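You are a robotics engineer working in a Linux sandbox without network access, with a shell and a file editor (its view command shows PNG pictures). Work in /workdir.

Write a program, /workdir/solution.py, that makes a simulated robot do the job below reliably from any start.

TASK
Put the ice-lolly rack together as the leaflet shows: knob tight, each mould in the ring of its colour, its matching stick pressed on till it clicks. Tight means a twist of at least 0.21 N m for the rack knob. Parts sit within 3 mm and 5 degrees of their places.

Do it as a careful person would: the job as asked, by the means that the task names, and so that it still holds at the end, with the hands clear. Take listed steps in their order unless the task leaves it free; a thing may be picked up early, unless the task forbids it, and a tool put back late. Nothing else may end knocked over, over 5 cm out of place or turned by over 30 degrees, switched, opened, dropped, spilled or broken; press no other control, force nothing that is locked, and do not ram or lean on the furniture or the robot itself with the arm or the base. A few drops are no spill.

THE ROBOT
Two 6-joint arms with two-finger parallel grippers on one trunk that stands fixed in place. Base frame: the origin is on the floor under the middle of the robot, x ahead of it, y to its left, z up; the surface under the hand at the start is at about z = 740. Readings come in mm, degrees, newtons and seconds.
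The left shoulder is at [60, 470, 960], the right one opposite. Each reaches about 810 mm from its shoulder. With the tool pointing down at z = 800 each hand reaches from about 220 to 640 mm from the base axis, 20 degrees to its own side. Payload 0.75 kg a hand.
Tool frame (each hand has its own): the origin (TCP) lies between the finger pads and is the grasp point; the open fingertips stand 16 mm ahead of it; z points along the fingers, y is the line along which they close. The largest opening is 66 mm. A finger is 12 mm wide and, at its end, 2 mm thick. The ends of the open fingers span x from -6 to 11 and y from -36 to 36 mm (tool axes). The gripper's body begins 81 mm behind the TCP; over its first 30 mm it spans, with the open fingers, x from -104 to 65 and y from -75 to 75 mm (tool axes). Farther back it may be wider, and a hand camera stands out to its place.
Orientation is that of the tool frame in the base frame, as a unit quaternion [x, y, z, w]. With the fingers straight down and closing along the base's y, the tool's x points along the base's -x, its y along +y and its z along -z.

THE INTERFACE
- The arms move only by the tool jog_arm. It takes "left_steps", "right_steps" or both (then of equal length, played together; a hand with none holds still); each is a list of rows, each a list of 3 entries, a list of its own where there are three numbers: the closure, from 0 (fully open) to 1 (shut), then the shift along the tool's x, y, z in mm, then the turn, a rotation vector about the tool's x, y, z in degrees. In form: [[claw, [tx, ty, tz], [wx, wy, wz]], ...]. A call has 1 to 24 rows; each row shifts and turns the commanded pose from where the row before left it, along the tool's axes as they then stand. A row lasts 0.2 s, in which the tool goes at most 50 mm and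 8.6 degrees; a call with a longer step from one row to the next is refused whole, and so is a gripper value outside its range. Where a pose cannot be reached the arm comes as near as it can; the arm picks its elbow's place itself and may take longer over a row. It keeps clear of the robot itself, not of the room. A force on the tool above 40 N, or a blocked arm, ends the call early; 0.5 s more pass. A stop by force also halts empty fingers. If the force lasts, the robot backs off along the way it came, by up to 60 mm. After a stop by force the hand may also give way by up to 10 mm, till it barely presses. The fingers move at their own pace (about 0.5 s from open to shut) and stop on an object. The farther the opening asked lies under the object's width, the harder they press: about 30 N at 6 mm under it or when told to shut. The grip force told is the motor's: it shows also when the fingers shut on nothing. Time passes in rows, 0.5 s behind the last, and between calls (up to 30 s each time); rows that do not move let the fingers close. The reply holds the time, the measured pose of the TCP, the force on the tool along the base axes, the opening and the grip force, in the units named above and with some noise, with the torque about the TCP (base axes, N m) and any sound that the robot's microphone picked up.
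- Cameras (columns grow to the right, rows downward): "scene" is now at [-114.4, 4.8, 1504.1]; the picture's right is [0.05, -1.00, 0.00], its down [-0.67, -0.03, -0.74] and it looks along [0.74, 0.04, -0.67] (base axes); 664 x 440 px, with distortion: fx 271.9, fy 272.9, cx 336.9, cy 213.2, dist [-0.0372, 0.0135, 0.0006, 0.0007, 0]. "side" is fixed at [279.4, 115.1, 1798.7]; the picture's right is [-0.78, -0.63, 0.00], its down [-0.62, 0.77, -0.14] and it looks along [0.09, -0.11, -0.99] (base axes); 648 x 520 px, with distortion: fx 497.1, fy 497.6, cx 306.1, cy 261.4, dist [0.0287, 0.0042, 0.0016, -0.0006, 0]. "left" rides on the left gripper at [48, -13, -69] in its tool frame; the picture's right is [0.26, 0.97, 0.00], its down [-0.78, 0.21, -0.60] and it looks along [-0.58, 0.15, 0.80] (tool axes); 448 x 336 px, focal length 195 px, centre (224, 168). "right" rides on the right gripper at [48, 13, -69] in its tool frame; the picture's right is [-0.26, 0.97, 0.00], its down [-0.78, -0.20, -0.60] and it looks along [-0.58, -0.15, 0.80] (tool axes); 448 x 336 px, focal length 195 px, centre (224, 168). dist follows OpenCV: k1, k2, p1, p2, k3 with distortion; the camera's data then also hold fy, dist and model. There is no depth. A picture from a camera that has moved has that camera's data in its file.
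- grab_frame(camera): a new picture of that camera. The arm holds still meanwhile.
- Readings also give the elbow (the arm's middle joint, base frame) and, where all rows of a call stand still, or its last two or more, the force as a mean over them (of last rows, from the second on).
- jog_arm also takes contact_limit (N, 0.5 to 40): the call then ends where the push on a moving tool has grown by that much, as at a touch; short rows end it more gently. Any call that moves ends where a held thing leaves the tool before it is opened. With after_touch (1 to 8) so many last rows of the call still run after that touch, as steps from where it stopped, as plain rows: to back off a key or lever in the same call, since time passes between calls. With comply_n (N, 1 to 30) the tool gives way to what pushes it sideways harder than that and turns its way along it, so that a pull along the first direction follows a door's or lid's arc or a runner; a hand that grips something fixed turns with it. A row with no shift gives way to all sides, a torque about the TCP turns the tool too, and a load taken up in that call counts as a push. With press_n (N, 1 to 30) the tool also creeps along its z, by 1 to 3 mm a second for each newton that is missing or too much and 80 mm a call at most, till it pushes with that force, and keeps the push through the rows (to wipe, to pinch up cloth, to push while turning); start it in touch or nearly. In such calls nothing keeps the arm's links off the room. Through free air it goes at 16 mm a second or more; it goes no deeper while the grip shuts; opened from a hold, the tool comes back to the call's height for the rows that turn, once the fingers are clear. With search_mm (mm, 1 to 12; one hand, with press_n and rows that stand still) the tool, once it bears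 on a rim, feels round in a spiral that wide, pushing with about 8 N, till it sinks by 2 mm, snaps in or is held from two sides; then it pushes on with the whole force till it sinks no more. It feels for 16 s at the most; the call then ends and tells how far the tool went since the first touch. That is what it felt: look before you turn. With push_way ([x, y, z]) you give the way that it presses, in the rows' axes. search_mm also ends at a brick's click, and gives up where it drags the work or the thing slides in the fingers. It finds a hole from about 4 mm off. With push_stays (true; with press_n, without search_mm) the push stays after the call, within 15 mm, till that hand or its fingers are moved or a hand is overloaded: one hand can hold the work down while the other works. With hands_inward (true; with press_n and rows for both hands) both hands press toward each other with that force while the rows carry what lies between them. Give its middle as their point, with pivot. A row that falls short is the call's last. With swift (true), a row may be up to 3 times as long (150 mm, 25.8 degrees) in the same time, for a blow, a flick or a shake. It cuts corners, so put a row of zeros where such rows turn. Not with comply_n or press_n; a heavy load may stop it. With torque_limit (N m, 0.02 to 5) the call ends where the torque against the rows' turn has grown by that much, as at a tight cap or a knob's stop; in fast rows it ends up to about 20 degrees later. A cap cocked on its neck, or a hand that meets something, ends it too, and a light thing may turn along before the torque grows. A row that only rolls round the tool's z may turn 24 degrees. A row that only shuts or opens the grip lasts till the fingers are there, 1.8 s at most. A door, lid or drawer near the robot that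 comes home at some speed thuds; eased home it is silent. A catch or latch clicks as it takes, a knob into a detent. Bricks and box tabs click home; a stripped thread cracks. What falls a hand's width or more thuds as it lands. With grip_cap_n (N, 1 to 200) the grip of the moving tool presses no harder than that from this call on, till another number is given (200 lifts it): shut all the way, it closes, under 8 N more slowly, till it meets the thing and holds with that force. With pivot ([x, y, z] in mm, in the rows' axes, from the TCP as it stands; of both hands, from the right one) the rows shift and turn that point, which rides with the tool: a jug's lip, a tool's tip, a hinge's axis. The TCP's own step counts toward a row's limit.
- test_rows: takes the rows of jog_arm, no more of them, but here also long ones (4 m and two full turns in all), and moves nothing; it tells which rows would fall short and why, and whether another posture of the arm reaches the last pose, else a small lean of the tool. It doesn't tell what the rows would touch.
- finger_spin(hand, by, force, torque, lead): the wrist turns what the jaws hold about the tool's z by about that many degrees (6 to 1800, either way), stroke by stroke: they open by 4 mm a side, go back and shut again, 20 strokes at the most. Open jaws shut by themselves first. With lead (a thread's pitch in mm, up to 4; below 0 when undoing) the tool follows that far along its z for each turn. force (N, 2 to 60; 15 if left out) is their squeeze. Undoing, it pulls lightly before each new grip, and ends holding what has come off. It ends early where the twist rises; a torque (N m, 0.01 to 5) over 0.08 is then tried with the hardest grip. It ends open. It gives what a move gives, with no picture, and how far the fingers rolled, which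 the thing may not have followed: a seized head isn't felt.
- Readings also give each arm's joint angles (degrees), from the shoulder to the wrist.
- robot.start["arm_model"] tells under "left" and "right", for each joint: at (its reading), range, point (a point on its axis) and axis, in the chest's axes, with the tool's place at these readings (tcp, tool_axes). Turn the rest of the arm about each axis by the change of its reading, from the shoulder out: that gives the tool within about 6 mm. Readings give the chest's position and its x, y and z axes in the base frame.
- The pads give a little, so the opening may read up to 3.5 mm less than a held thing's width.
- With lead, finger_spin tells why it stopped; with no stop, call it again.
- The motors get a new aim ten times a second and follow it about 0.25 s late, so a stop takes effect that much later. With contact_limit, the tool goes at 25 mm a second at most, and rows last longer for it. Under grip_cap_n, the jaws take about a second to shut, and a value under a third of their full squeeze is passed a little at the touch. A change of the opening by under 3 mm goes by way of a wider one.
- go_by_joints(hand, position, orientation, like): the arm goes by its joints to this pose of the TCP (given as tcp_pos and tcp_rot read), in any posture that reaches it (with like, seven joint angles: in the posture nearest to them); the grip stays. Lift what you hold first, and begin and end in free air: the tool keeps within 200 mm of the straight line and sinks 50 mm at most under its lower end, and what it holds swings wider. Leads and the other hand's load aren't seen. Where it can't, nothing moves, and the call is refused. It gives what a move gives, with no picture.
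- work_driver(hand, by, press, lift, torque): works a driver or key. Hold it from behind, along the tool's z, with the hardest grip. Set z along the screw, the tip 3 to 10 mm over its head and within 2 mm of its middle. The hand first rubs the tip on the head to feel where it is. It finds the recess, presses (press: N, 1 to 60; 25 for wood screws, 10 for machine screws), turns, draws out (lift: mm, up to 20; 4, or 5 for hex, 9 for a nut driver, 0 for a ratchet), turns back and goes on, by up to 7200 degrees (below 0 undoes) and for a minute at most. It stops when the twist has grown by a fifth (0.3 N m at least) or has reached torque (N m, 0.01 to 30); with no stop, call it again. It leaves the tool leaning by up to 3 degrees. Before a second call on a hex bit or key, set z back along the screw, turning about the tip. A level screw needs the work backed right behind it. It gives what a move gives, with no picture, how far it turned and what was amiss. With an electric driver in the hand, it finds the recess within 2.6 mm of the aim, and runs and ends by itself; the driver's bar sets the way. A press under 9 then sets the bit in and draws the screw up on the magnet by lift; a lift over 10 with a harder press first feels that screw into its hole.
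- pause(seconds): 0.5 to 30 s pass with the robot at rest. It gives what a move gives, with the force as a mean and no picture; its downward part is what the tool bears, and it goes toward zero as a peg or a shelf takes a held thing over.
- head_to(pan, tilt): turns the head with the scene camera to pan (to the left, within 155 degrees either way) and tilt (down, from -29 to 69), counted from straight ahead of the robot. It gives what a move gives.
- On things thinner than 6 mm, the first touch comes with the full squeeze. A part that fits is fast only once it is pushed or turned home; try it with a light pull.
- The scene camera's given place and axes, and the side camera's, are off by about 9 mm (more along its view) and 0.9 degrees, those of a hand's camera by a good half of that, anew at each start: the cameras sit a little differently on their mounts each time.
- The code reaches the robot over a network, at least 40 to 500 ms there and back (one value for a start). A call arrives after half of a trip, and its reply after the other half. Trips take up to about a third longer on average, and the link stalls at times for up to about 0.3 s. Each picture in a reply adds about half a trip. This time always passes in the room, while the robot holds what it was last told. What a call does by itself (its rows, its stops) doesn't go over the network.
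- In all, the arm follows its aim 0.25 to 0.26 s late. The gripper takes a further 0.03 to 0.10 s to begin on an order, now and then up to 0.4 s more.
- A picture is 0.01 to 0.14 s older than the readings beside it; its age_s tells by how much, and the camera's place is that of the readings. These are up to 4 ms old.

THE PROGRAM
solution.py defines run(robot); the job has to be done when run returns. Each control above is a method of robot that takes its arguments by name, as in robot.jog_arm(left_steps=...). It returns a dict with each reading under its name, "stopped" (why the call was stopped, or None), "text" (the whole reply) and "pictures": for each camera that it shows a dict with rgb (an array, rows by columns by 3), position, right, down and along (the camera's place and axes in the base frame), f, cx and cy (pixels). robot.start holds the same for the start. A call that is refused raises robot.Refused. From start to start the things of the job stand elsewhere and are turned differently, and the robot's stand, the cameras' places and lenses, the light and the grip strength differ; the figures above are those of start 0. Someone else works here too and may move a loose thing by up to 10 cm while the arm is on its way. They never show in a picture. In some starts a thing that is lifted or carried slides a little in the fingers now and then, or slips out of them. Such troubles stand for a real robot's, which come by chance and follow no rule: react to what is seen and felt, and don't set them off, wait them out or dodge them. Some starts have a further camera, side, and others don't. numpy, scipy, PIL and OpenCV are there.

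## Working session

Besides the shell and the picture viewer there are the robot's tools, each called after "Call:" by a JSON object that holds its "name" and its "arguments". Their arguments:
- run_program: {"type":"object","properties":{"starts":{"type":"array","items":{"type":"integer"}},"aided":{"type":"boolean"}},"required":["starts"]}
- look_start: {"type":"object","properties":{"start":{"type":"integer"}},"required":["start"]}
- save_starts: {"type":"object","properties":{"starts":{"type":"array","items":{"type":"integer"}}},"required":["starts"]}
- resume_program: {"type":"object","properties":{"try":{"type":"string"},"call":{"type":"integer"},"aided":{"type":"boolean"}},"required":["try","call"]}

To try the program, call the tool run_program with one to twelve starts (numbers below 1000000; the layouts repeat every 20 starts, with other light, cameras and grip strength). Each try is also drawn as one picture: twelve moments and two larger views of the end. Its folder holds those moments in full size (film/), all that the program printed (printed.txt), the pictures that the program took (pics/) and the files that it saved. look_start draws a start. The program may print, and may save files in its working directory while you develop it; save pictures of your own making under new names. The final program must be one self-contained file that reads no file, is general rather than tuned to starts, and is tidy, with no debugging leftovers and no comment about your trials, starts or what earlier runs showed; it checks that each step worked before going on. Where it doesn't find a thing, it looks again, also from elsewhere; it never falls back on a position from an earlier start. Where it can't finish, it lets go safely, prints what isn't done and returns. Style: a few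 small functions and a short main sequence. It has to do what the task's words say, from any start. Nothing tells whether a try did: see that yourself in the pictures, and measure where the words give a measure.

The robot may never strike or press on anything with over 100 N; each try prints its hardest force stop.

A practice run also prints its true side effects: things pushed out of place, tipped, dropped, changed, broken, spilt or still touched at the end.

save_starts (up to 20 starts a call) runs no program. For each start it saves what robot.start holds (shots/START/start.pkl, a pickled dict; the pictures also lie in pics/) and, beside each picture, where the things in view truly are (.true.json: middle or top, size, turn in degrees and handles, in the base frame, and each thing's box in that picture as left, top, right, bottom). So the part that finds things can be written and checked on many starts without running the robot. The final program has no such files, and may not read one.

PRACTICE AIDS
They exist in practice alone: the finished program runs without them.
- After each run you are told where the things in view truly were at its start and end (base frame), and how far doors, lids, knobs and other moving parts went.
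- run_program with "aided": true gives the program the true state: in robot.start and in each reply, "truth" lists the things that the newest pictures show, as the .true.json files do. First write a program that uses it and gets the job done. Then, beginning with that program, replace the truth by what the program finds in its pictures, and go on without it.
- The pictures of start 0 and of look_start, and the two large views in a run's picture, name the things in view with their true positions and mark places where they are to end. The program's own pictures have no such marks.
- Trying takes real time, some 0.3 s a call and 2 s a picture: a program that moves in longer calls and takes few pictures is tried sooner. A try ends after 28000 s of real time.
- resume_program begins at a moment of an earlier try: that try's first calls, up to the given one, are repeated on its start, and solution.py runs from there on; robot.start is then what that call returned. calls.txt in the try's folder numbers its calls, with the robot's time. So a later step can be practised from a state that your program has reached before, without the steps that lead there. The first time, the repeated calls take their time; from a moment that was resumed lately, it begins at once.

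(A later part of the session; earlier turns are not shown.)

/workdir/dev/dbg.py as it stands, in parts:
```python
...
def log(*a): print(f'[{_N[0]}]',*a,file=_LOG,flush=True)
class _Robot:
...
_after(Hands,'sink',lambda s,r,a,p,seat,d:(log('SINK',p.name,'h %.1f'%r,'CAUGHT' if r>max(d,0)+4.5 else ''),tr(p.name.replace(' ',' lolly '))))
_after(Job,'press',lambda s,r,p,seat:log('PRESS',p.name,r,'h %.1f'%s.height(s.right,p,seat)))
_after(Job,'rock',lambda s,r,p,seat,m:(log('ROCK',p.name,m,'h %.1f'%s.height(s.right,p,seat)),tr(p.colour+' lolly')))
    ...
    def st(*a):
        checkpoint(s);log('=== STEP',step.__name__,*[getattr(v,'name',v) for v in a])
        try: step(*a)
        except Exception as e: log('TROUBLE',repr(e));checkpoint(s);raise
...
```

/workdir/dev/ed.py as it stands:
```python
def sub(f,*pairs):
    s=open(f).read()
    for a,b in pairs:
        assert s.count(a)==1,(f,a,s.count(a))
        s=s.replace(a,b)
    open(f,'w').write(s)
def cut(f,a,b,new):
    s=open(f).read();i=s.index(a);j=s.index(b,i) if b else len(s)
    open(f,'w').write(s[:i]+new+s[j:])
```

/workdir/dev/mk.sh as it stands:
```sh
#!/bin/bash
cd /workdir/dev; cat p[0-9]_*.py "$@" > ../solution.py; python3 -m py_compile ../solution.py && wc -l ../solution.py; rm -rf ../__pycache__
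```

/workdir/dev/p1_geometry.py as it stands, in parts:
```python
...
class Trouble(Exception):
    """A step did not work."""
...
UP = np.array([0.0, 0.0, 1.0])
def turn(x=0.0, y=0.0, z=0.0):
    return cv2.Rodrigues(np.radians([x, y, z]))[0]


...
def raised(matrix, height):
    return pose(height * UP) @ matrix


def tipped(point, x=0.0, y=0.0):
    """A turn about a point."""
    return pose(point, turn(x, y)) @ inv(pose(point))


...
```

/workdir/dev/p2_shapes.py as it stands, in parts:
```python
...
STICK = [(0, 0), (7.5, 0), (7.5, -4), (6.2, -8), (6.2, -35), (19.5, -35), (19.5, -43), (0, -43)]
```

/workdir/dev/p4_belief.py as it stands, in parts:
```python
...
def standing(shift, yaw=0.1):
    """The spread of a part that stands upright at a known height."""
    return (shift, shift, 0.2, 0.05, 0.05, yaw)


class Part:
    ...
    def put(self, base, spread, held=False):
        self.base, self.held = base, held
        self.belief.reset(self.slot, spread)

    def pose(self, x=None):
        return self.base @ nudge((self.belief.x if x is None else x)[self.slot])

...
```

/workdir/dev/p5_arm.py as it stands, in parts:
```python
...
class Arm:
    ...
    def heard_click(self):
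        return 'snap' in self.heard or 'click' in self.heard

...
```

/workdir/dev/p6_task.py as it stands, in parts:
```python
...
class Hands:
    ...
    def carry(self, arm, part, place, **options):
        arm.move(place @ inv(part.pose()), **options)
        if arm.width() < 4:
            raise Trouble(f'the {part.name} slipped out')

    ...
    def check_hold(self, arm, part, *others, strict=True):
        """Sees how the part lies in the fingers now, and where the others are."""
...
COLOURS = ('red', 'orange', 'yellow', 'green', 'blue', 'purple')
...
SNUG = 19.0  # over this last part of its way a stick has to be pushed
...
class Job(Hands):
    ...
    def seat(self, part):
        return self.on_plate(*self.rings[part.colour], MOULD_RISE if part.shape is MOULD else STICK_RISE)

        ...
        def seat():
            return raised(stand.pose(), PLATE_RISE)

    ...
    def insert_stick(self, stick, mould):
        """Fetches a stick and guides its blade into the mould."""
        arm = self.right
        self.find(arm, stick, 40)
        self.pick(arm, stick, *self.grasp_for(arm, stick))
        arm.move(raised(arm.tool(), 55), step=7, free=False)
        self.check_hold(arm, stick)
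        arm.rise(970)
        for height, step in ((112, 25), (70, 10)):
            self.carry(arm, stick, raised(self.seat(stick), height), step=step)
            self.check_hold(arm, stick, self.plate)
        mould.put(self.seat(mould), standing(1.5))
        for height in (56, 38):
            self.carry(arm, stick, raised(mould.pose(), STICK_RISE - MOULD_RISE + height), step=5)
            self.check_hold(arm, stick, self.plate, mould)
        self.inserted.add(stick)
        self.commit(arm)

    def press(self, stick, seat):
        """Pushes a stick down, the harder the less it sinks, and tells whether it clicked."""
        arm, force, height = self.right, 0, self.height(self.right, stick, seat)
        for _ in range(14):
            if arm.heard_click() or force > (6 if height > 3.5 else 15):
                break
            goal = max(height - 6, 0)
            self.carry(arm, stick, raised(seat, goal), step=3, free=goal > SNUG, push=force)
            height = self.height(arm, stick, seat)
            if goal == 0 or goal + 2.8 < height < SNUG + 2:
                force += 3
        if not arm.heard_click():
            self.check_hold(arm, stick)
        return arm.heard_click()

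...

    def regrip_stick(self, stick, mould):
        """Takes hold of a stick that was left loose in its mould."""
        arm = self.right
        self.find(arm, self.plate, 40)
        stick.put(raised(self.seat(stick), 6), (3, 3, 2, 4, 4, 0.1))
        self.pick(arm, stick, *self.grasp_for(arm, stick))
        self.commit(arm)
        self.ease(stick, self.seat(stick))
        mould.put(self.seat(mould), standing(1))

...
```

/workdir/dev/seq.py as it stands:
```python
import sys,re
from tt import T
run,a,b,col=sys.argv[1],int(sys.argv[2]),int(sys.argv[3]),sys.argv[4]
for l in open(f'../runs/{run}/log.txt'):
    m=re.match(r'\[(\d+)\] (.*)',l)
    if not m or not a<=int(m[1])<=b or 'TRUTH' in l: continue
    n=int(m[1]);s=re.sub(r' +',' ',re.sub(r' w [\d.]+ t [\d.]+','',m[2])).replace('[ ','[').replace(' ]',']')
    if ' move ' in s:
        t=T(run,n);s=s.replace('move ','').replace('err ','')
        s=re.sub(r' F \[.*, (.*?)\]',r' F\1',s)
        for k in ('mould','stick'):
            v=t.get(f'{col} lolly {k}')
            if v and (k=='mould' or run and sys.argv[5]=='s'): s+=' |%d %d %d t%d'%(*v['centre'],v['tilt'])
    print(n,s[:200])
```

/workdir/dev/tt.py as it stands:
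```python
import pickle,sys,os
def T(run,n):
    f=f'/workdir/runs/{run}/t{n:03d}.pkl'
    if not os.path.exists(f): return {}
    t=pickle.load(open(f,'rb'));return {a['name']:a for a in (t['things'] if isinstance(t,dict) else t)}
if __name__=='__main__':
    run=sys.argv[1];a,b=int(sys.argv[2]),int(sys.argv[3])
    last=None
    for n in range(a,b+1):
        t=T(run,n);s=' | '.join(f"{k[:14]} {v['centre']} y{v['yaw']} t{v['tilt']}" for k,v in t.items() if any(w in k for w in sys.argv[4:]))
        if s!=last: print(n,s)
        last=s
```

```bash
cd /workdir/dev; f(){ grep "PRESS $2\|UPRIGHT.* $2 stick" ../runs/$1/log.txt | tr -d '[' | cut -d']' -f1 | sed -n '1p;$p' | tr '\n' ' '; }; set -- $(f 024_start46 yellow); python3 seq.py 024_start46 $(($1-4)) $(($2-4)) yellow s | grep -v ROCK | cut -c1-130; set -- $(f 026_start46 yellow); python3 seq.py 026_start46 $(($1-4)) $(($1+42)) yellow s | cut -c1-130
```

```text
667 r [248.4 -86.9 858.] push6 [0.5 0.8 4.9] [0.6 -0.3 -0.1] F22.1 |254 -86 793 t3 |253 -86 833 t1
668 r [248.4 -86.9 857.3] push9 [-0.9 -0.1 2.6] [0.1 0.1 -0.1] F18.3 |253 -87 793 t1 |252 -87 833 t2
669 r [248.4 -86.9 857.3] push12 [-0.9 -0.2 2.4] [0.1 -0. -0.2] F22.8 |253 -87 793 t2 |252 -87 833 t2
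670 r [248.4 -86.9 857.3] push15 [-0.8 -0. 2.3] [0. -0.1 0.] F29.6 |254 -87 793 t2 |252 -87 833 t2
671 fit yellow stick* 0.67 d[0.1 -0.1 -1.1] at[-5.2 -0.1 -15.2][-18.3 -0.7 -54.3];
671 PRESS yellow stick False h 5.5
672 r [252. -86.7 859.2] push3 [2. -0. 1.2] [0.1 -0.3 0.3] F7.2 |254 -86 794 t6 |255 -87 833 t3
673 r [251.1 -84.3 859.2] push3 [0.1 2.4 0.9] [0.3 -0.2 -0.1] F5.0 |253 -86 794 t6 |253 -84 834 t2
674 r [248.8 -83.4 859.2] push3 [-2.7 2.5 0.6] [0.6 0.2 -0.3] F10.7 |253 -87 794 t6 |250 -84 833 t5
675 r [246.4 -84.3 859.2] push3 [-0.6 3.5 -0.3] [0.2 0.1 0.2] F13.0 |254 -86 794 t7 |253 -83 833 t9
676 r [245.5 -86.7 859.2] push3 [-0.1 1.3 -1.9] [-0.5 0.2 0.2] F13.1 |254 -88 794 t4 |253 -86 831 t10
677 r [248.8 -86.7 854.4] push3 [1.9 2.3 3.] [0.3 -0.5 0.5] F9.1 |254 -86 794 t5 |256 -84 831 t6
678 ! jog_arm {} ['heard: snap'] [253.9, -93.7, 853.6] F [3.1, 6.7, 17.4] T [-0.37, 0.26, -0.09] w 11.7 q6 42.8 t 1073.7
678 r [248.8 -86.7 854.4] push6 [0.6 0.1 -0.7] [-0.2 0. -0.7] F17.4 |254 -86 793 t1 |254 -87 827 t4
678 PRESS yellow stick True h -0.7
611 r [248.5 -87.6 869.9] push3 [0.9 0.7 0.2] [0.1 -0.1 -0.2] F10.2 |254 -87 793 t0 |254 -86 839 t1
612 r [248.5 -87.6 864.] push3 [0.5 0.6 0.4] [0.1 0. -0.1] F12.7 |254 -87 793 t0 |254 -86 833 t1
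613 r [248.5 -87.6 858.4] push3 [1.1 1.5 5.4] [0.4 -0.4 0.2] F18.5 |254 -87 793 t1 |254 -85 833 t2
614 r [248.5 -87.6 857.8] push6 [1.2 1.5 5.6] [0.6 -0.3 -0.1] F22.8 |254 -87 793 t0 |254 -86 833 t3
615 fit yellow stick* 0.66 d[-0.1 -0. 0.1] at[-4.6 -0.1 -12.2][-19.2 -0.3 -54.];
615 PRESS yellow stick False h 6.5
616 r [252.3 -87.4 862.2] push3 [3.9 -0. 1.9] [0.2 -0.8 0.4] F7.7 |254 -87 794 t5 |258 -87 833 t7
617 r [249.3 -84.6 862.3] push3 [2.7 1.5 1.3] [0.4 -0.4 -0.] F5.8 |253 -87 793 t2 |254 -84 833 t5
618 r [246.4 -84.3 862.2] push3 [0.2 2.2 1.] [0.4 0.1 -0.] F10.3 |252 -87 793 t2 |252 -84 833 t5
619 r [245.1 -86.1 862.2] push3 [0.4 4.7 0.3] [0.3 0. 0.1] F14.2 |252 -86 793 t2 |252 -83 833 t6
620 r [244.5 -90.2 862.2] push3 [0.5 4.5 -0.2] [0.3 -0.1 0.1] F12.0 |253 -88 793 t2 |252 -86 833 t4
621 r [245.7 -93.5 862.2] push3 [1.7 4.2 -0.1] [0.1 -0.4 0.8] F12.0 |253 -88 793 t2 |253 -88 833 t2
622 r [247.7 -94.8 862.2] push3 [3.7 3. 0.2] [0.1 -1. 0.5] F12.8 |254 -88 794 t4 |255 -89 833 t3
623 r [248.9 -93.2 862.2] push3 [4.9 0.4 0.6] [-0.2 -0.6 0.1] F5.5 |253 -88 794 t7 |256 -90 834 t6
624 r [248.7 -88.9 862.2] push3 [4.7 0.1 0.3] [-0.1 -0.5 -0.] F5.8 |253 -87 794 t5 |256 -87 833 t5
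624 ROCK yellow stick 7 h 5.0
625 r [249. -87. 857.4] [1.1 2. 4.5] [0.7 -0. 0.1] F2.3 |253 -86 793 t2 |254 -85 833 t4
626 r [249. -87. 857.4] push3 [1.1 2.1 4.4] [0.6 -0.4 0.2] F16.5 |253 -86 793 t2 |254 -84 833 t4
627 r [249. -87. 857.4] push6 [0.8 2.1 4.2] [0.5 -0.6 0.2] F20.3 |253 -86 793 t1 |254 -84 833 t4
628 fit yellow stick* 0.59 d[-0.1 -0.1 0.5] at[-5.3 -0.1 -14.6][-19.5 -0.2 -53.9];
628 PRESS yellow stick False h 6.7
629 r [249.2 -86.9 867.9] [-0.5 -0.9 -2.2] [-0.3 0. 0.1] F-9.8 |252 -88 797 t2 |253 -87 837 t3
630 fit yellow stick* 0.63 d[-0. 0.1 -0.] at[-5.3 0. -14.5][-19.4 -0.3 -53.9]; plate 0.84 d[-0.4 -0.1 0.6] at[294.3 -23.7 794.9][0
631 r [249.2 -87. 865.9] [-0.1 0.2 0.1] [-0. -0. -0.1] F-3.9 |253 -87 798 t2 |253 -86 838 t3
632 fit yellow stick* 0.59 d[-0. 0. -0.] at[-5.3 0. -14.5][-19.4 -0.3 -53.9]; plate 0.83 d[-0.1 0.1 -0.1] at[294.3 -23.7 794.9][0.
633 r [248.7 -87.5 860.3] [0.7 0.8 0.8] [0. -0.1 0.2] F10.0 |252 -87 793 t1 |253 -86 833 t3
634 r [248.7 -87.5 855.1] [1.8 2.8 5.9] [0.7 -0.4 0.3] F15.2 |253 -86 793 t2 |254 -84 833 t4
635 r [248.7 -87.5 855.] push3 [1.9 2.7 5.8] [0.8 -0.5 0.1] F19.3 |253 -86 793 t2 |254 -84 833 t4
636 r [248.7 -87.5 855.] push6 [1.5 2.3 5.6] [0.6 -0.5 0.2] F19.9 |253 -87 793 t1 |254 -85 833 t4
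637 fit yellow stick* 0.56 d[-0. -0.1 0.2] at[-5.3 -0. -14.7][-19.7 -0.1 -53.8];
637 PRESS yellow stick False h 5.9
638 r [252.6 -87.8 859.5] push3 [3.8 0.4 1.8] [0. -0.7 0.1] F5.9 |253 -87 794 t6 |257 -87 833 t7
639 r [249.7 -84.8 859.5] push3 [2.6 0.9 1.] [0.1 -0.2 -0.1] F5.1 |252 -87 793 t3 |254 -85 833 t5
640 r [246.8 -83.8 859.5] push3 [-0.2 2. 0.5] [0.2 0.3 -0.1] F10.7 |252 -87 793 t2 |251 -84 833 t6
641 r [245.5 -85.6 859.5] push3 [-0.9 4.1 -0.1] [0.5 0.2 0.] F12.0 |252 -87 793 t3 |251 -83 833 t7
642 r [245.4 -89.7 859.5] push3 [-0.4 4. -0.4] [0.5 0.1 -0.] F13.4 |253 -88 793 t2 |252 -86 832 t5
643 r [246.8 -93.1 859.5] push3 [2. 3.8 0.2] [-0.3 -0.6 0.6] F14.0 |254 -88 793 t2 |255 -87 833 t2
644 r [248.3 -94.3 859.5] push3 [5.3 2. 1.1] [-0. -1.1 0.8] F13.4 |254 -88 794 t5 |257 -89 833 t5
645 r [248.6 -92.3 859.5] push3 [7.1 -0.1 1.2] [-0.3 -0.9 0.3] F7.1 |253 -88 794 t7 |257 -89 833 t7
646 r [247.6 -88.1 859.5] push3 [7. -0.4 1.2] [0. -0.8 -0.2] F5.2 |253 -87 794 t5 |256 -87 833 t6
646 ROCK yellow stick 8 h 5.8
647 r [249.3 -86.8 854.7] [1.3 1.2 5.4] [0.5 -0.2 0.] F3.8 |254 -86 793 t2 |255 -85 833 t3
648 r [249.3 -86.8 854.7] push3 [1.6 1.6 5.2] [0.7 -0.5 0.3] F20.2 |254 -86 793 t1 |255 -85 833 t3
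649 r [249.3 -86.8 854.7] push6 [1.4 1.5 5.] [0.6 -0.4 -0.2] F15.4 |254 -86 793 t1 |255 -85 833 t4
650 fit yellow stick* 0.67 d[-0. 0.2 -0.8] at[-5.8 0.1 -15.8][-19.8 0. -53.8];
650 PRESS yellow stick False h 6.6
651 r [249.3 -86.9 866.5] [1.5 1. 0.] [-0. -0.3 -0.1] F-9.7 |254 -87 799 t2 |255 -86 839 t4
652 fit yellow stick* 0.61 d[-0. -0. 0.1] at[-5.8 0.1 -15.9][-19.6 0.1 -53.8]; plate 0.81 d[0.2 -0.2 -0.1] at[294.3 -23.7 794.9][0
653 r [249.3 -86.9 864.5] [0.9 1.2 1.8] [0.2 -0.2 -0.2] F2.0 |253 -87 799 t2 |254 -85 839 t4
654 fit yellow stick* 0.58 d[-0.1 0.1 -0.1] at[-5.7 0.2 -15.9][-19.6 0.3 -53.8]; plate 0.83 d[-0.1 0.1 -0.] at[294.3 -23.7 794.9][
655 r [248.9 -87.4 860.4] [0.8 0.6 0.] [-0.1 -0.1 -0.] F8.9 |252 -88 793 t2 |254 -87 833 t4
656 r [248.9 -87.4 854.4] [1.8 2.4 5.8] [0.5 -0.5 0.4] F16.4 |253 -86 793 t2 |255 -84 833 t4
657 r [248.9 -87.4 854.2] push3 [2. 2.5 5.9] [0.7 -0.7 0.1] F16.2 |253 -86 793 t2 |255 -84 833 t4
```

```bash
cd /workdir/dev; f(){ grep "PRESS $2\|UPRIGHT.* $2 stick" ../runs/$1/log.txt | tr -d '[' | cut -d']' -f1 | sed -n '1p;$p' | tr '\n' ' '; }; set -- $(f 024_start21 red); python3 seq.py 024_start21 $(($1-4)) $(($2-4)) red s | grep -v ROCK | cut -c1-130; set -- $(f 027_start21 red); python3 seq.py 027_start21 $(($1-4)) $(($1+32)) red s | cut -c1-130
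```

```text
666 r [255.9 38.3 872.9] push3 [-0.2 -1.6 -5.2] [-0.5 0.3 -0.1] F10.8 |256 32 793 t1 |255 30 834 t3
667 r [255.9 38.3 861.7] push3 [0.6 0.4 5.3] [0.4 -0.2 0.1] F16.2 |256 32 793 t2 |256 33 833 t1
668 r [255.9 38.3 861.] push6 [0.6 0.8 5.9] [0.4 -0.2 0.2] F14.8 |256 32 793 t2 |256 33 833 t1
669 r [255.9 38.3 860.9] push9 [0.6 0.9 6.1] [0.4 -0. 0.] F25.2 |256 32 793 t2 |256 33 833 t1
670 fit red stick* 0.73 d[-0. 0.1 -0.] at[-3.5 0.1 -10.6][-17.6 -0.1 -54.5];
670 PRESS red stick False h 7.6
671 r [260.3 38.6 864.3] push3 [4.4 0.1 3.2] [0.4 -0.4 0.2] F4.0 |256 32 794 t8 |261 33 834 t7
672 r [259.1 41.3 864.3] push3 [2.6 2.5 3.2] [0.7 -0.4 -0.4] F2.9 |256 32 794 t9 |259 35 834 t7
673 r [256.4 42.5 864.3] push3 [-1. 3.7 3.3] [0.9 0. -0.1] F5.0 |255 32 794 t8 |255 37 834 t7
674 r [253.6 41.3 864.3] push3 [0.5 3.7 0.8] [0.6 -0.4 0.3] F11.4 |256 32 794 t8 |257 36 832 t7
675 ! jog_arm {} ['heard: snap'] [254.8, 36.1, 865.9] F [2.1, 11.8, 12.7] T [-0.35, 0.33, -0.16] w 11.6 q6 48.9 t 1033.4
675 r [252.5 38.6 864.3] push3 [-1.9 0.9 -3.6] [-0.5 0.3 0.2] F12.7 |255 32 793 t3 |254 33 828 t6
675 PRESS red stick True h 1.1
740 r [256.1 38.2 864.1] [-0.4 0.8 2.] [0.3 -0.1 -0.] F7.5 |256 33 793 t0 |255 33 834 t2
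741 r [256.1 38.2 860.1] [0.1 2.2 5.6] [0.8 -0.3 0.3] F10.1 |256 33 793 t1 |256 34 834 t2
742 r [256.1 38.2 859.7] push3 [0.4 2. 5.9] [0.8 -0.4 0.1] F11.8 |256 32 793 t1 |256 34 833 t1
743 r [256.1 38.2 859.5] push6 [0.2 1.6 5.8] [0.6 -0.2 0.2] F15.3 |256 33 793 t1 |256 33 833 t2
744 fit red stick* 0.71 d[-0. 0.1 0.1] at[-3.8 0.2 -12.1][-17.7 0.3 -54.5];
744 PRESS red stick False h 7.8
745 r [260.6 38.3 862.7] push3 [4. 0.6 3.4] [0.6 -0.6 -0.1] F7.3 |256 32 794 t8 |260 33 834 t8
746 r [257.2 40.6 862.7] push3 [4.2 2.5 3.4] [1. -0.6 -0.4] F4.0 |255 31 794 t7 |259 35 834 t8
747 r [253.3 40.5 862.7] push3 [1.6 2.8 3.] [1. -0. -0.3] F8.7 |255 31 793 t3 |255 35 833 t6
748 r [251.5 38.7 862.7] push3 [-0.8 2.8 1.3] [0.6 0.1 0.4] F16.0 |255 31 793 t0 |253 33 832 t6
749 r [252.1 35.8 862.7] push3 [-1.5 3.4 1.2] [0.6 -0.1 0.9] F14.6 |255 31 793 t0 |253 32 832 t5
750 r [254.3 32.7 862.7] push3 [-0.4 1.8 1.6] [0.3 -0.7 0.7] F13.7 |256 31 794 t4 |255 30 833 t2
751 r [256.8 32.3 862.7] push3 [3.4 -0. 2.1] [0.2 -0.6 0.3] F13.0 |256 31 794 t8 |259 29 833 t4
752 r [257.4 34.7 862.7] push3 [7.1 -1.6 2.3] [0.3 -0.7 -0.4] F4.8 |256 32 794 t10 |261 29 834 t7
753 r [255.7 38.7 862.7] push3 [9.1 -1.1 2.7] [0.6 -0.8 -0.4] F4.5 |256 32 794 t10 |261 32 834 t7
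753 ROCK red stick 7 h 7.4
754 r [256.6 38.7 859.3] [1.4 0.7 5.4] [0.5 -0.1 0.] F3.2 |256 33 794 t4 |257 33 833 t2
755 r [256.6 38.7 858.7] push3 [1.1 1. 6.3] [0.6 -0.2 0.3] F14.2 |256 33 794 t4 |257 33 833 t2
756 r [256.6 38.7 859.] push6 [1.1 0.9 5.9] [0.5 -0.3 0.3] F18.9 |256 33 794 t4 |257 33 833 t2
757 fit red stick* 0.74 d[0. 0.1 0.4] at[-4. 0.2 -12.4][-17.6 0.4 -54.5];
757 PRESS red stick False h 7.4
758 r [256.6 38.6 870.6] [1.8 1. 0.4] [-0.1 0.1 -0.3] F-7.8 |256 32 800 t4 |257 33 839 t3
759 fit red stick* 0.76 d[-0.1 -0. 0.1] at[-4. 0.2 -12.5][-17.6 0.4 -54.5]; plate 0.75 d[0. -0.1 -0.5] at[298.3 -27.3 795.1][-0. 0
760 r [256.6 38.7 868.5] [1.4 0.3 -0.1] [0.2 0. 0.1] F-3.0 |255 32 797 t4 |257 33 837 t3
761 fit red stick* 0.76 d[-0. 0. -0.] at[-4. 0.2 -12.5][-17.6 0.4 -54.5]; plate 0.79 d[-0.2 0.2 -0.1] at[298.3 -27.3 795.2][-0. 0.
762 r [256.1 38.1 862.2] [1.7 1. 3.2] [0.7 -0.4 0.2] F9.1 |255 32 794 t4 |257 33 833 t2
763 r [256.1 38.1 859.4] push3 [1.4 1.1 6.] [0.5 -0.3 0.2] F8.6 |255 32 794 t4 |257 33 833 t2
764 r [256.1 38.1 859.4] push6 [1.4 1.3 6.] [0.5 -0.4 0.] F20.9 |255 33 794 t4 |257 33 833 t2
765 fit red stick* 0.79 d[0. 0. 0.] at[-4. 0.2 -12.5][-17.6 0.4 -54.5];
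765 PRESS red stick False h 8.1
766 r [260.5 38.1 862.2] push3 [6.4 0. 3.2] [0.6 -0.7 -0.3] F5.6 |256 32 794 t11 |262 32 834 t9
767 r [256. 41.1 862.2] push3 [6.7 1.2 3.4] [0.9 -0.6 -0.5] F3.5 |255 31 794 t8 |260 34 834 t7
768 r [251.3 41.7 862.3] push3 [3.1 2.6 3.2] [0.9 -0.5 0.] F9.2 |255 31 794 t4 |255 35 833 t6
769 r [249.4 39.5 862.3] push3 [-0.2 3.2 1.9] [0.4 0. 0.3] F16.3 |255 31 793 t2 |252 34 832 t7
770 r [250.4 35.9 862.3] push3 [-0.4 2.8 1.5] [0.5 0. 0.5] F13.6 |255 31 793 t0 |253 32 832 t6
771 r [252.8 32.8 862.3] push3 [1.1 1.5 2.] [0.2 -0.3 0.4] F14.7 |256 31 794 t3 |256 30 833 t3
772 r [255.6 32.2 862.2] push3 [4.6 0.6 2.5] [-0. -0.9 0.4] F13.8 |257 32 794 t7 |259 30 833 t4
773 r [256.5 34.3 862.2] push3 [8. -0.8 2.6] [0.4 -0.9 -0.1] F5.5 |255 32 794 t11 |261 30 834 t8
774 r [255. 38.2 862.2] push3 [9.5 -1.3 3.] [0.5 -1. -0.4] F4.8 |255 33 794 t9 |261 32 834 t7
774 ROCK red stick 8 h 7.6
775 r [256.6 38.6 859.1] [0.9 -0.1 5.7] [0.4 0.1 0.3] F3.1 |256 33 794 t4 |257 33 833 t0
776 r [256.6 38.6 858.8] push3 [1.1 0.8 6.] [0.4 -0.3 0.4] F13.2 |256 33 794 t4 |258 33 833 t1
```

```bash
cd /workdir/dev; cat > j14.py <<'E'
import re,glob,sys,numpy as np
from tt import T
R=[]
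for d in [d for p in sys.argv[1:] for d in sorted(glob.glob('../runs/%s_*'%p))]:
    seen=set();run=d[8:]
    for s in open(d+'/log.txt').read().split('=== STEP ')[1:]:
        if not s.startswith('fit_stick'): continue
        L=s.split('\n');k=[i for i,l in enumerate(L) if 'PRESS' in l]
        if not k or L[0] in seen: continue
        seen.add(L[0]);col=L[0].split()[-1];o=[]
        for l in L[:k[0]][::-1]:
            if ' fit ' in l and 'mould' in l: n=int(l[1:l.index(']')]);break
        t=T(run,n+1)
        try: m,st=t[col+' lolly mould'],t[col+' lolly stick']
        except KeyError: continue
        R.append(((st['yaw']-m['yaw']+180)%360-180,'J' if 'False' in L[k[0]] else '.',run))
R.sort()
import itertools
for k,g in itertools.groupby(R,key=lambda r:int(r[0]//2*2)):
    g=list(g);print(k,''.join(sorted(r[1] for r in g)))
E
python3 j14.py 020 024 026 027
```

```text
-36 .
-26 .
-20 J
-18 .J
-16 JJJJJJJJ
-14 ...JJJJJJJJJJJJJ
-12 JJ
-10 .......JJJJJJJ
-8 ........J
-6 ..................JJJJJJJJJJ
-4 .............JJJJ
-2 ........JJJ
0 .......J
2 ........JJ
4 ............JJJ
8 .
10 ........JJ
12 J
```

```bash
cd /workdir/dev; cat > j15.py <<'E'
import re,glob,sys,numpy as np,itertools
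from tt import T
R=[];D=[]
for d in [d for p in sys.argv[1:] for d in sorted(glob.glob('../runs/%s_*'%p))]:
    seen=set();run=d[8:]
    for s in open(d+'/log.txt').read().split('=== STEP ')[1:]:
        if not s.startswith('fit_mould'): continue
        L=s.split('\n');k=[l for l in L if 'SINK' in l]
        if not k: continue
        col=L[0].split()[-1];n=int(k[0][1:k[0].index(']')]);t=T(run,n-1)
        try: m,p=t[col+' lolly mould'],t['lolly rack plate']
        except KeyError: continue
        c=sum('CAUGHT' in l for l in k)
        R.append(((m['yaw']-p['yaw']-270+180)%360-180,min(c,9)))
        n0=int(L[1][1:L[1].index(']')]);n1=int(k[-1][1:k[-1].index(']')])
        y=[T(run,v).get(col+' lolly mould',{}).get('yaw') for v in (n0+3,n-1,n1+4)]
        if None not in y: D.append(((y[1]-y[0]+180)%360-180,(y[2]-y[0]+180)%360-180))
R.sort()
for k,g in itertools.groupby(R,key=lambda r:int(r[0]//2*2)):
    g=list(g);print(k,''.join(sorted(str(r[1]) for r in g)))
D=np.array(D);print(np.percentile(D,[5,25,50,75,95],axis=0).T)
E
python3 j15.py 020 024 026; cat >> j14.py <<'E'
for k,g in itertools.groupby(sorted(R,key=lambda r:r[2]),key=lambda r:r[2]):
    print(k,' '.join('%d%s'%r[:2] for r in g))
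E
python3 j14.py 020 024 026 027 | grep start
```

```text
-2 00011122466
0 00000000000011113
2 000000000000000000000000000111111111111114699
4 0000000000000111111139
6 000000000000011111111222345999
8 00000000000111112346
10 00013
36 1
[[-1.  0.  0.  1.  2.]
 [ 0.  0.  1.  1.  3.]]
020_start11 -12J -10. -10J -10J -9. -9J
020_start13 10J 11. 11. 11. 11J 12J
020_start14 -5J -4J -3. -3. -2. -1J
020_start15 -9. -9. -9J -9J -8. -8.
020_start16 -6J -5. -5J -4. -4. -4J
020_start17 4. 4. 5. 5. 5. 5J
020_start18 -9. -9. -9J -8J -7. -6.
020_start19 8. 11. 11. 11. 11. 11.
020_start20 -7. -4. -4J -3. -3. -2.
020_start26 -14J -14J -14J -13. -13. -10J
020_start28 1. 1. 1. 2. 2. 2J
020_start9 -10. -6J -5. -5. -4J
024_start21 -20J -18J -16J -15J -15J -15J
024_start22 3. 3. 3J 5. 5. 5J
024_start23 -3. -2. -1. -1. 0. 0.
024_start24 -6. -6. -6J -6J -5J -5J
024_start25 -6. -6. -5. -5. -4. -3.
024_start29 -5. -5. -5. -5. -5J -4.
024_start30 3. 4. 4. 4. 4J 5.
024_start32 -2. -2. -2J -2J -1. 0.
024_start36 -36. -5. -5. -5. -4. -3.
024_start38 -8. -7. -7. -7. -6. -6J
024_start46 -16J -14J -14J -14J -14J -13J
024_start47 1. 1J 3. 3. 3. 4.
026_start46 -14. -14J -14J -13J -13J -12J
027_start21 -25. -18. -16J -15J -15J -14J
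```

```bash
cd /workdir/dev; python3 - <<'E'
from ed import sub,cut
cut('p6_task.py','    def press(','    def regrip_stick(','''    def press(self, stick, seat, force):
        """Pushes a stick down, the harder the less it sinks, and tells whether it clicked."""
        arm, height = self.right, self.height(self.right, stick, seat)
        for _ in range(14):
            if arm.heard_click() or force > (9 if height > 3.5 else 15):
                break
            goal = max(height - 6, 0)
            self.carry(arm, stick, raised(seat, goal), step=3, free=goal > SNUG, push=force)
            height = self.height(arm, stick, seat)
            if goal == 0 or goal + 2.8 < height < SNUG + 2:
                force += 3
        if not arm.heard_click():
            self.check_hold(arm, stick)
        return arm.heard_click()

    def rock(self, stick, seat, lean):
        """Tips a cap that rests on the mould's rim all round about its own middle, till it drops over it."""
        arm = self.right
        for way in range(90, 450, 45):
            rocked = raised(seat, 5) @ tipped(STICK[-1][1] * UP, *lean * turn(z=way)[:2, 0])
            self.carry(arm, stick, rocked, step=2, free=False, push=3)
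            if self.height(arm, stick, seat) < 3.5 or arm.heard_click():
                return

    def ease(self, stick, seat):
        """Takes the load off a cap that is not on yet and brings it back over the middle."""
        for height in (5, 13, 11):
            self.carry(self.right, stick, raised(seat, height), step=2, free=False)
            self.check_hold(self.right, stick, self.plate, strict=False)

    def press_home(self, stick, seat):
        """Presses a stick on. A cap that sticks is rocked, then eased off, turned a little and tried again."""
        self.right.heard = ''
        for lean, twist in ((7, 0), (9, 10), (8, -10), (9, 0)):
            turned = seat @ pose(rotation=turn(z=twist))
            if self.height(self.right, stick, seat) < SNUG:
                self.ease(stick, turned)
            if self.press(stick, pose((-0.5, -0.4, 0)) @ turned, 0):
                return
            self.rock(stick, turned, lean)
            if self.press(stick, turned, 3):
                return
        raise Trouble(f'the {stick.name} does not click')

''')
sub('p6_task.py',("""        self.ease(stick, self.seat(stick))
        mould.put""","""        mould.put"""))
sub('dbg.py',("lambda s,r,p,seat:log('PRESS',p.name,r,'h %.1f'%s.height(s.right,p,seat))","lambda s,r,p,seat,f:log('PRESS',p.name,r,'h %.1f'%s.height(s.right,p,seat),'yaws',[_TRUTH.get(p.colour+' lolly '+k,{}).get('yaw') for k in('stick','mould')])"))
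E
cat > x6.py <<'E'

_ins=Job.insert_stick
def _i(s,stick,mould):
    k=int(_os.getcwd().split('start')[-1])+COLOURS.index(stick.colour)
    target=(0,-15,7,-7,15,30)[k%6]
    try: psi=(_TRUTH[stick.colour+' lolly stick']['yaw']-_TRUTH[stick.colour+' lolly mould']['yaw']+180)%360-180
    except KeyError: psi=target
    if target==30 and psi<0: target=-30
    log('YAW',target,psi)
    stick.put(pose(stick.pose()[:3,3],turn(z=psi-target)),standing(20))
    _ins(s,stick,mould)
Job.insert_stick=_i
E
./mk.sh dbg.py x6.py
```

```text
1158 ../solution.py
```

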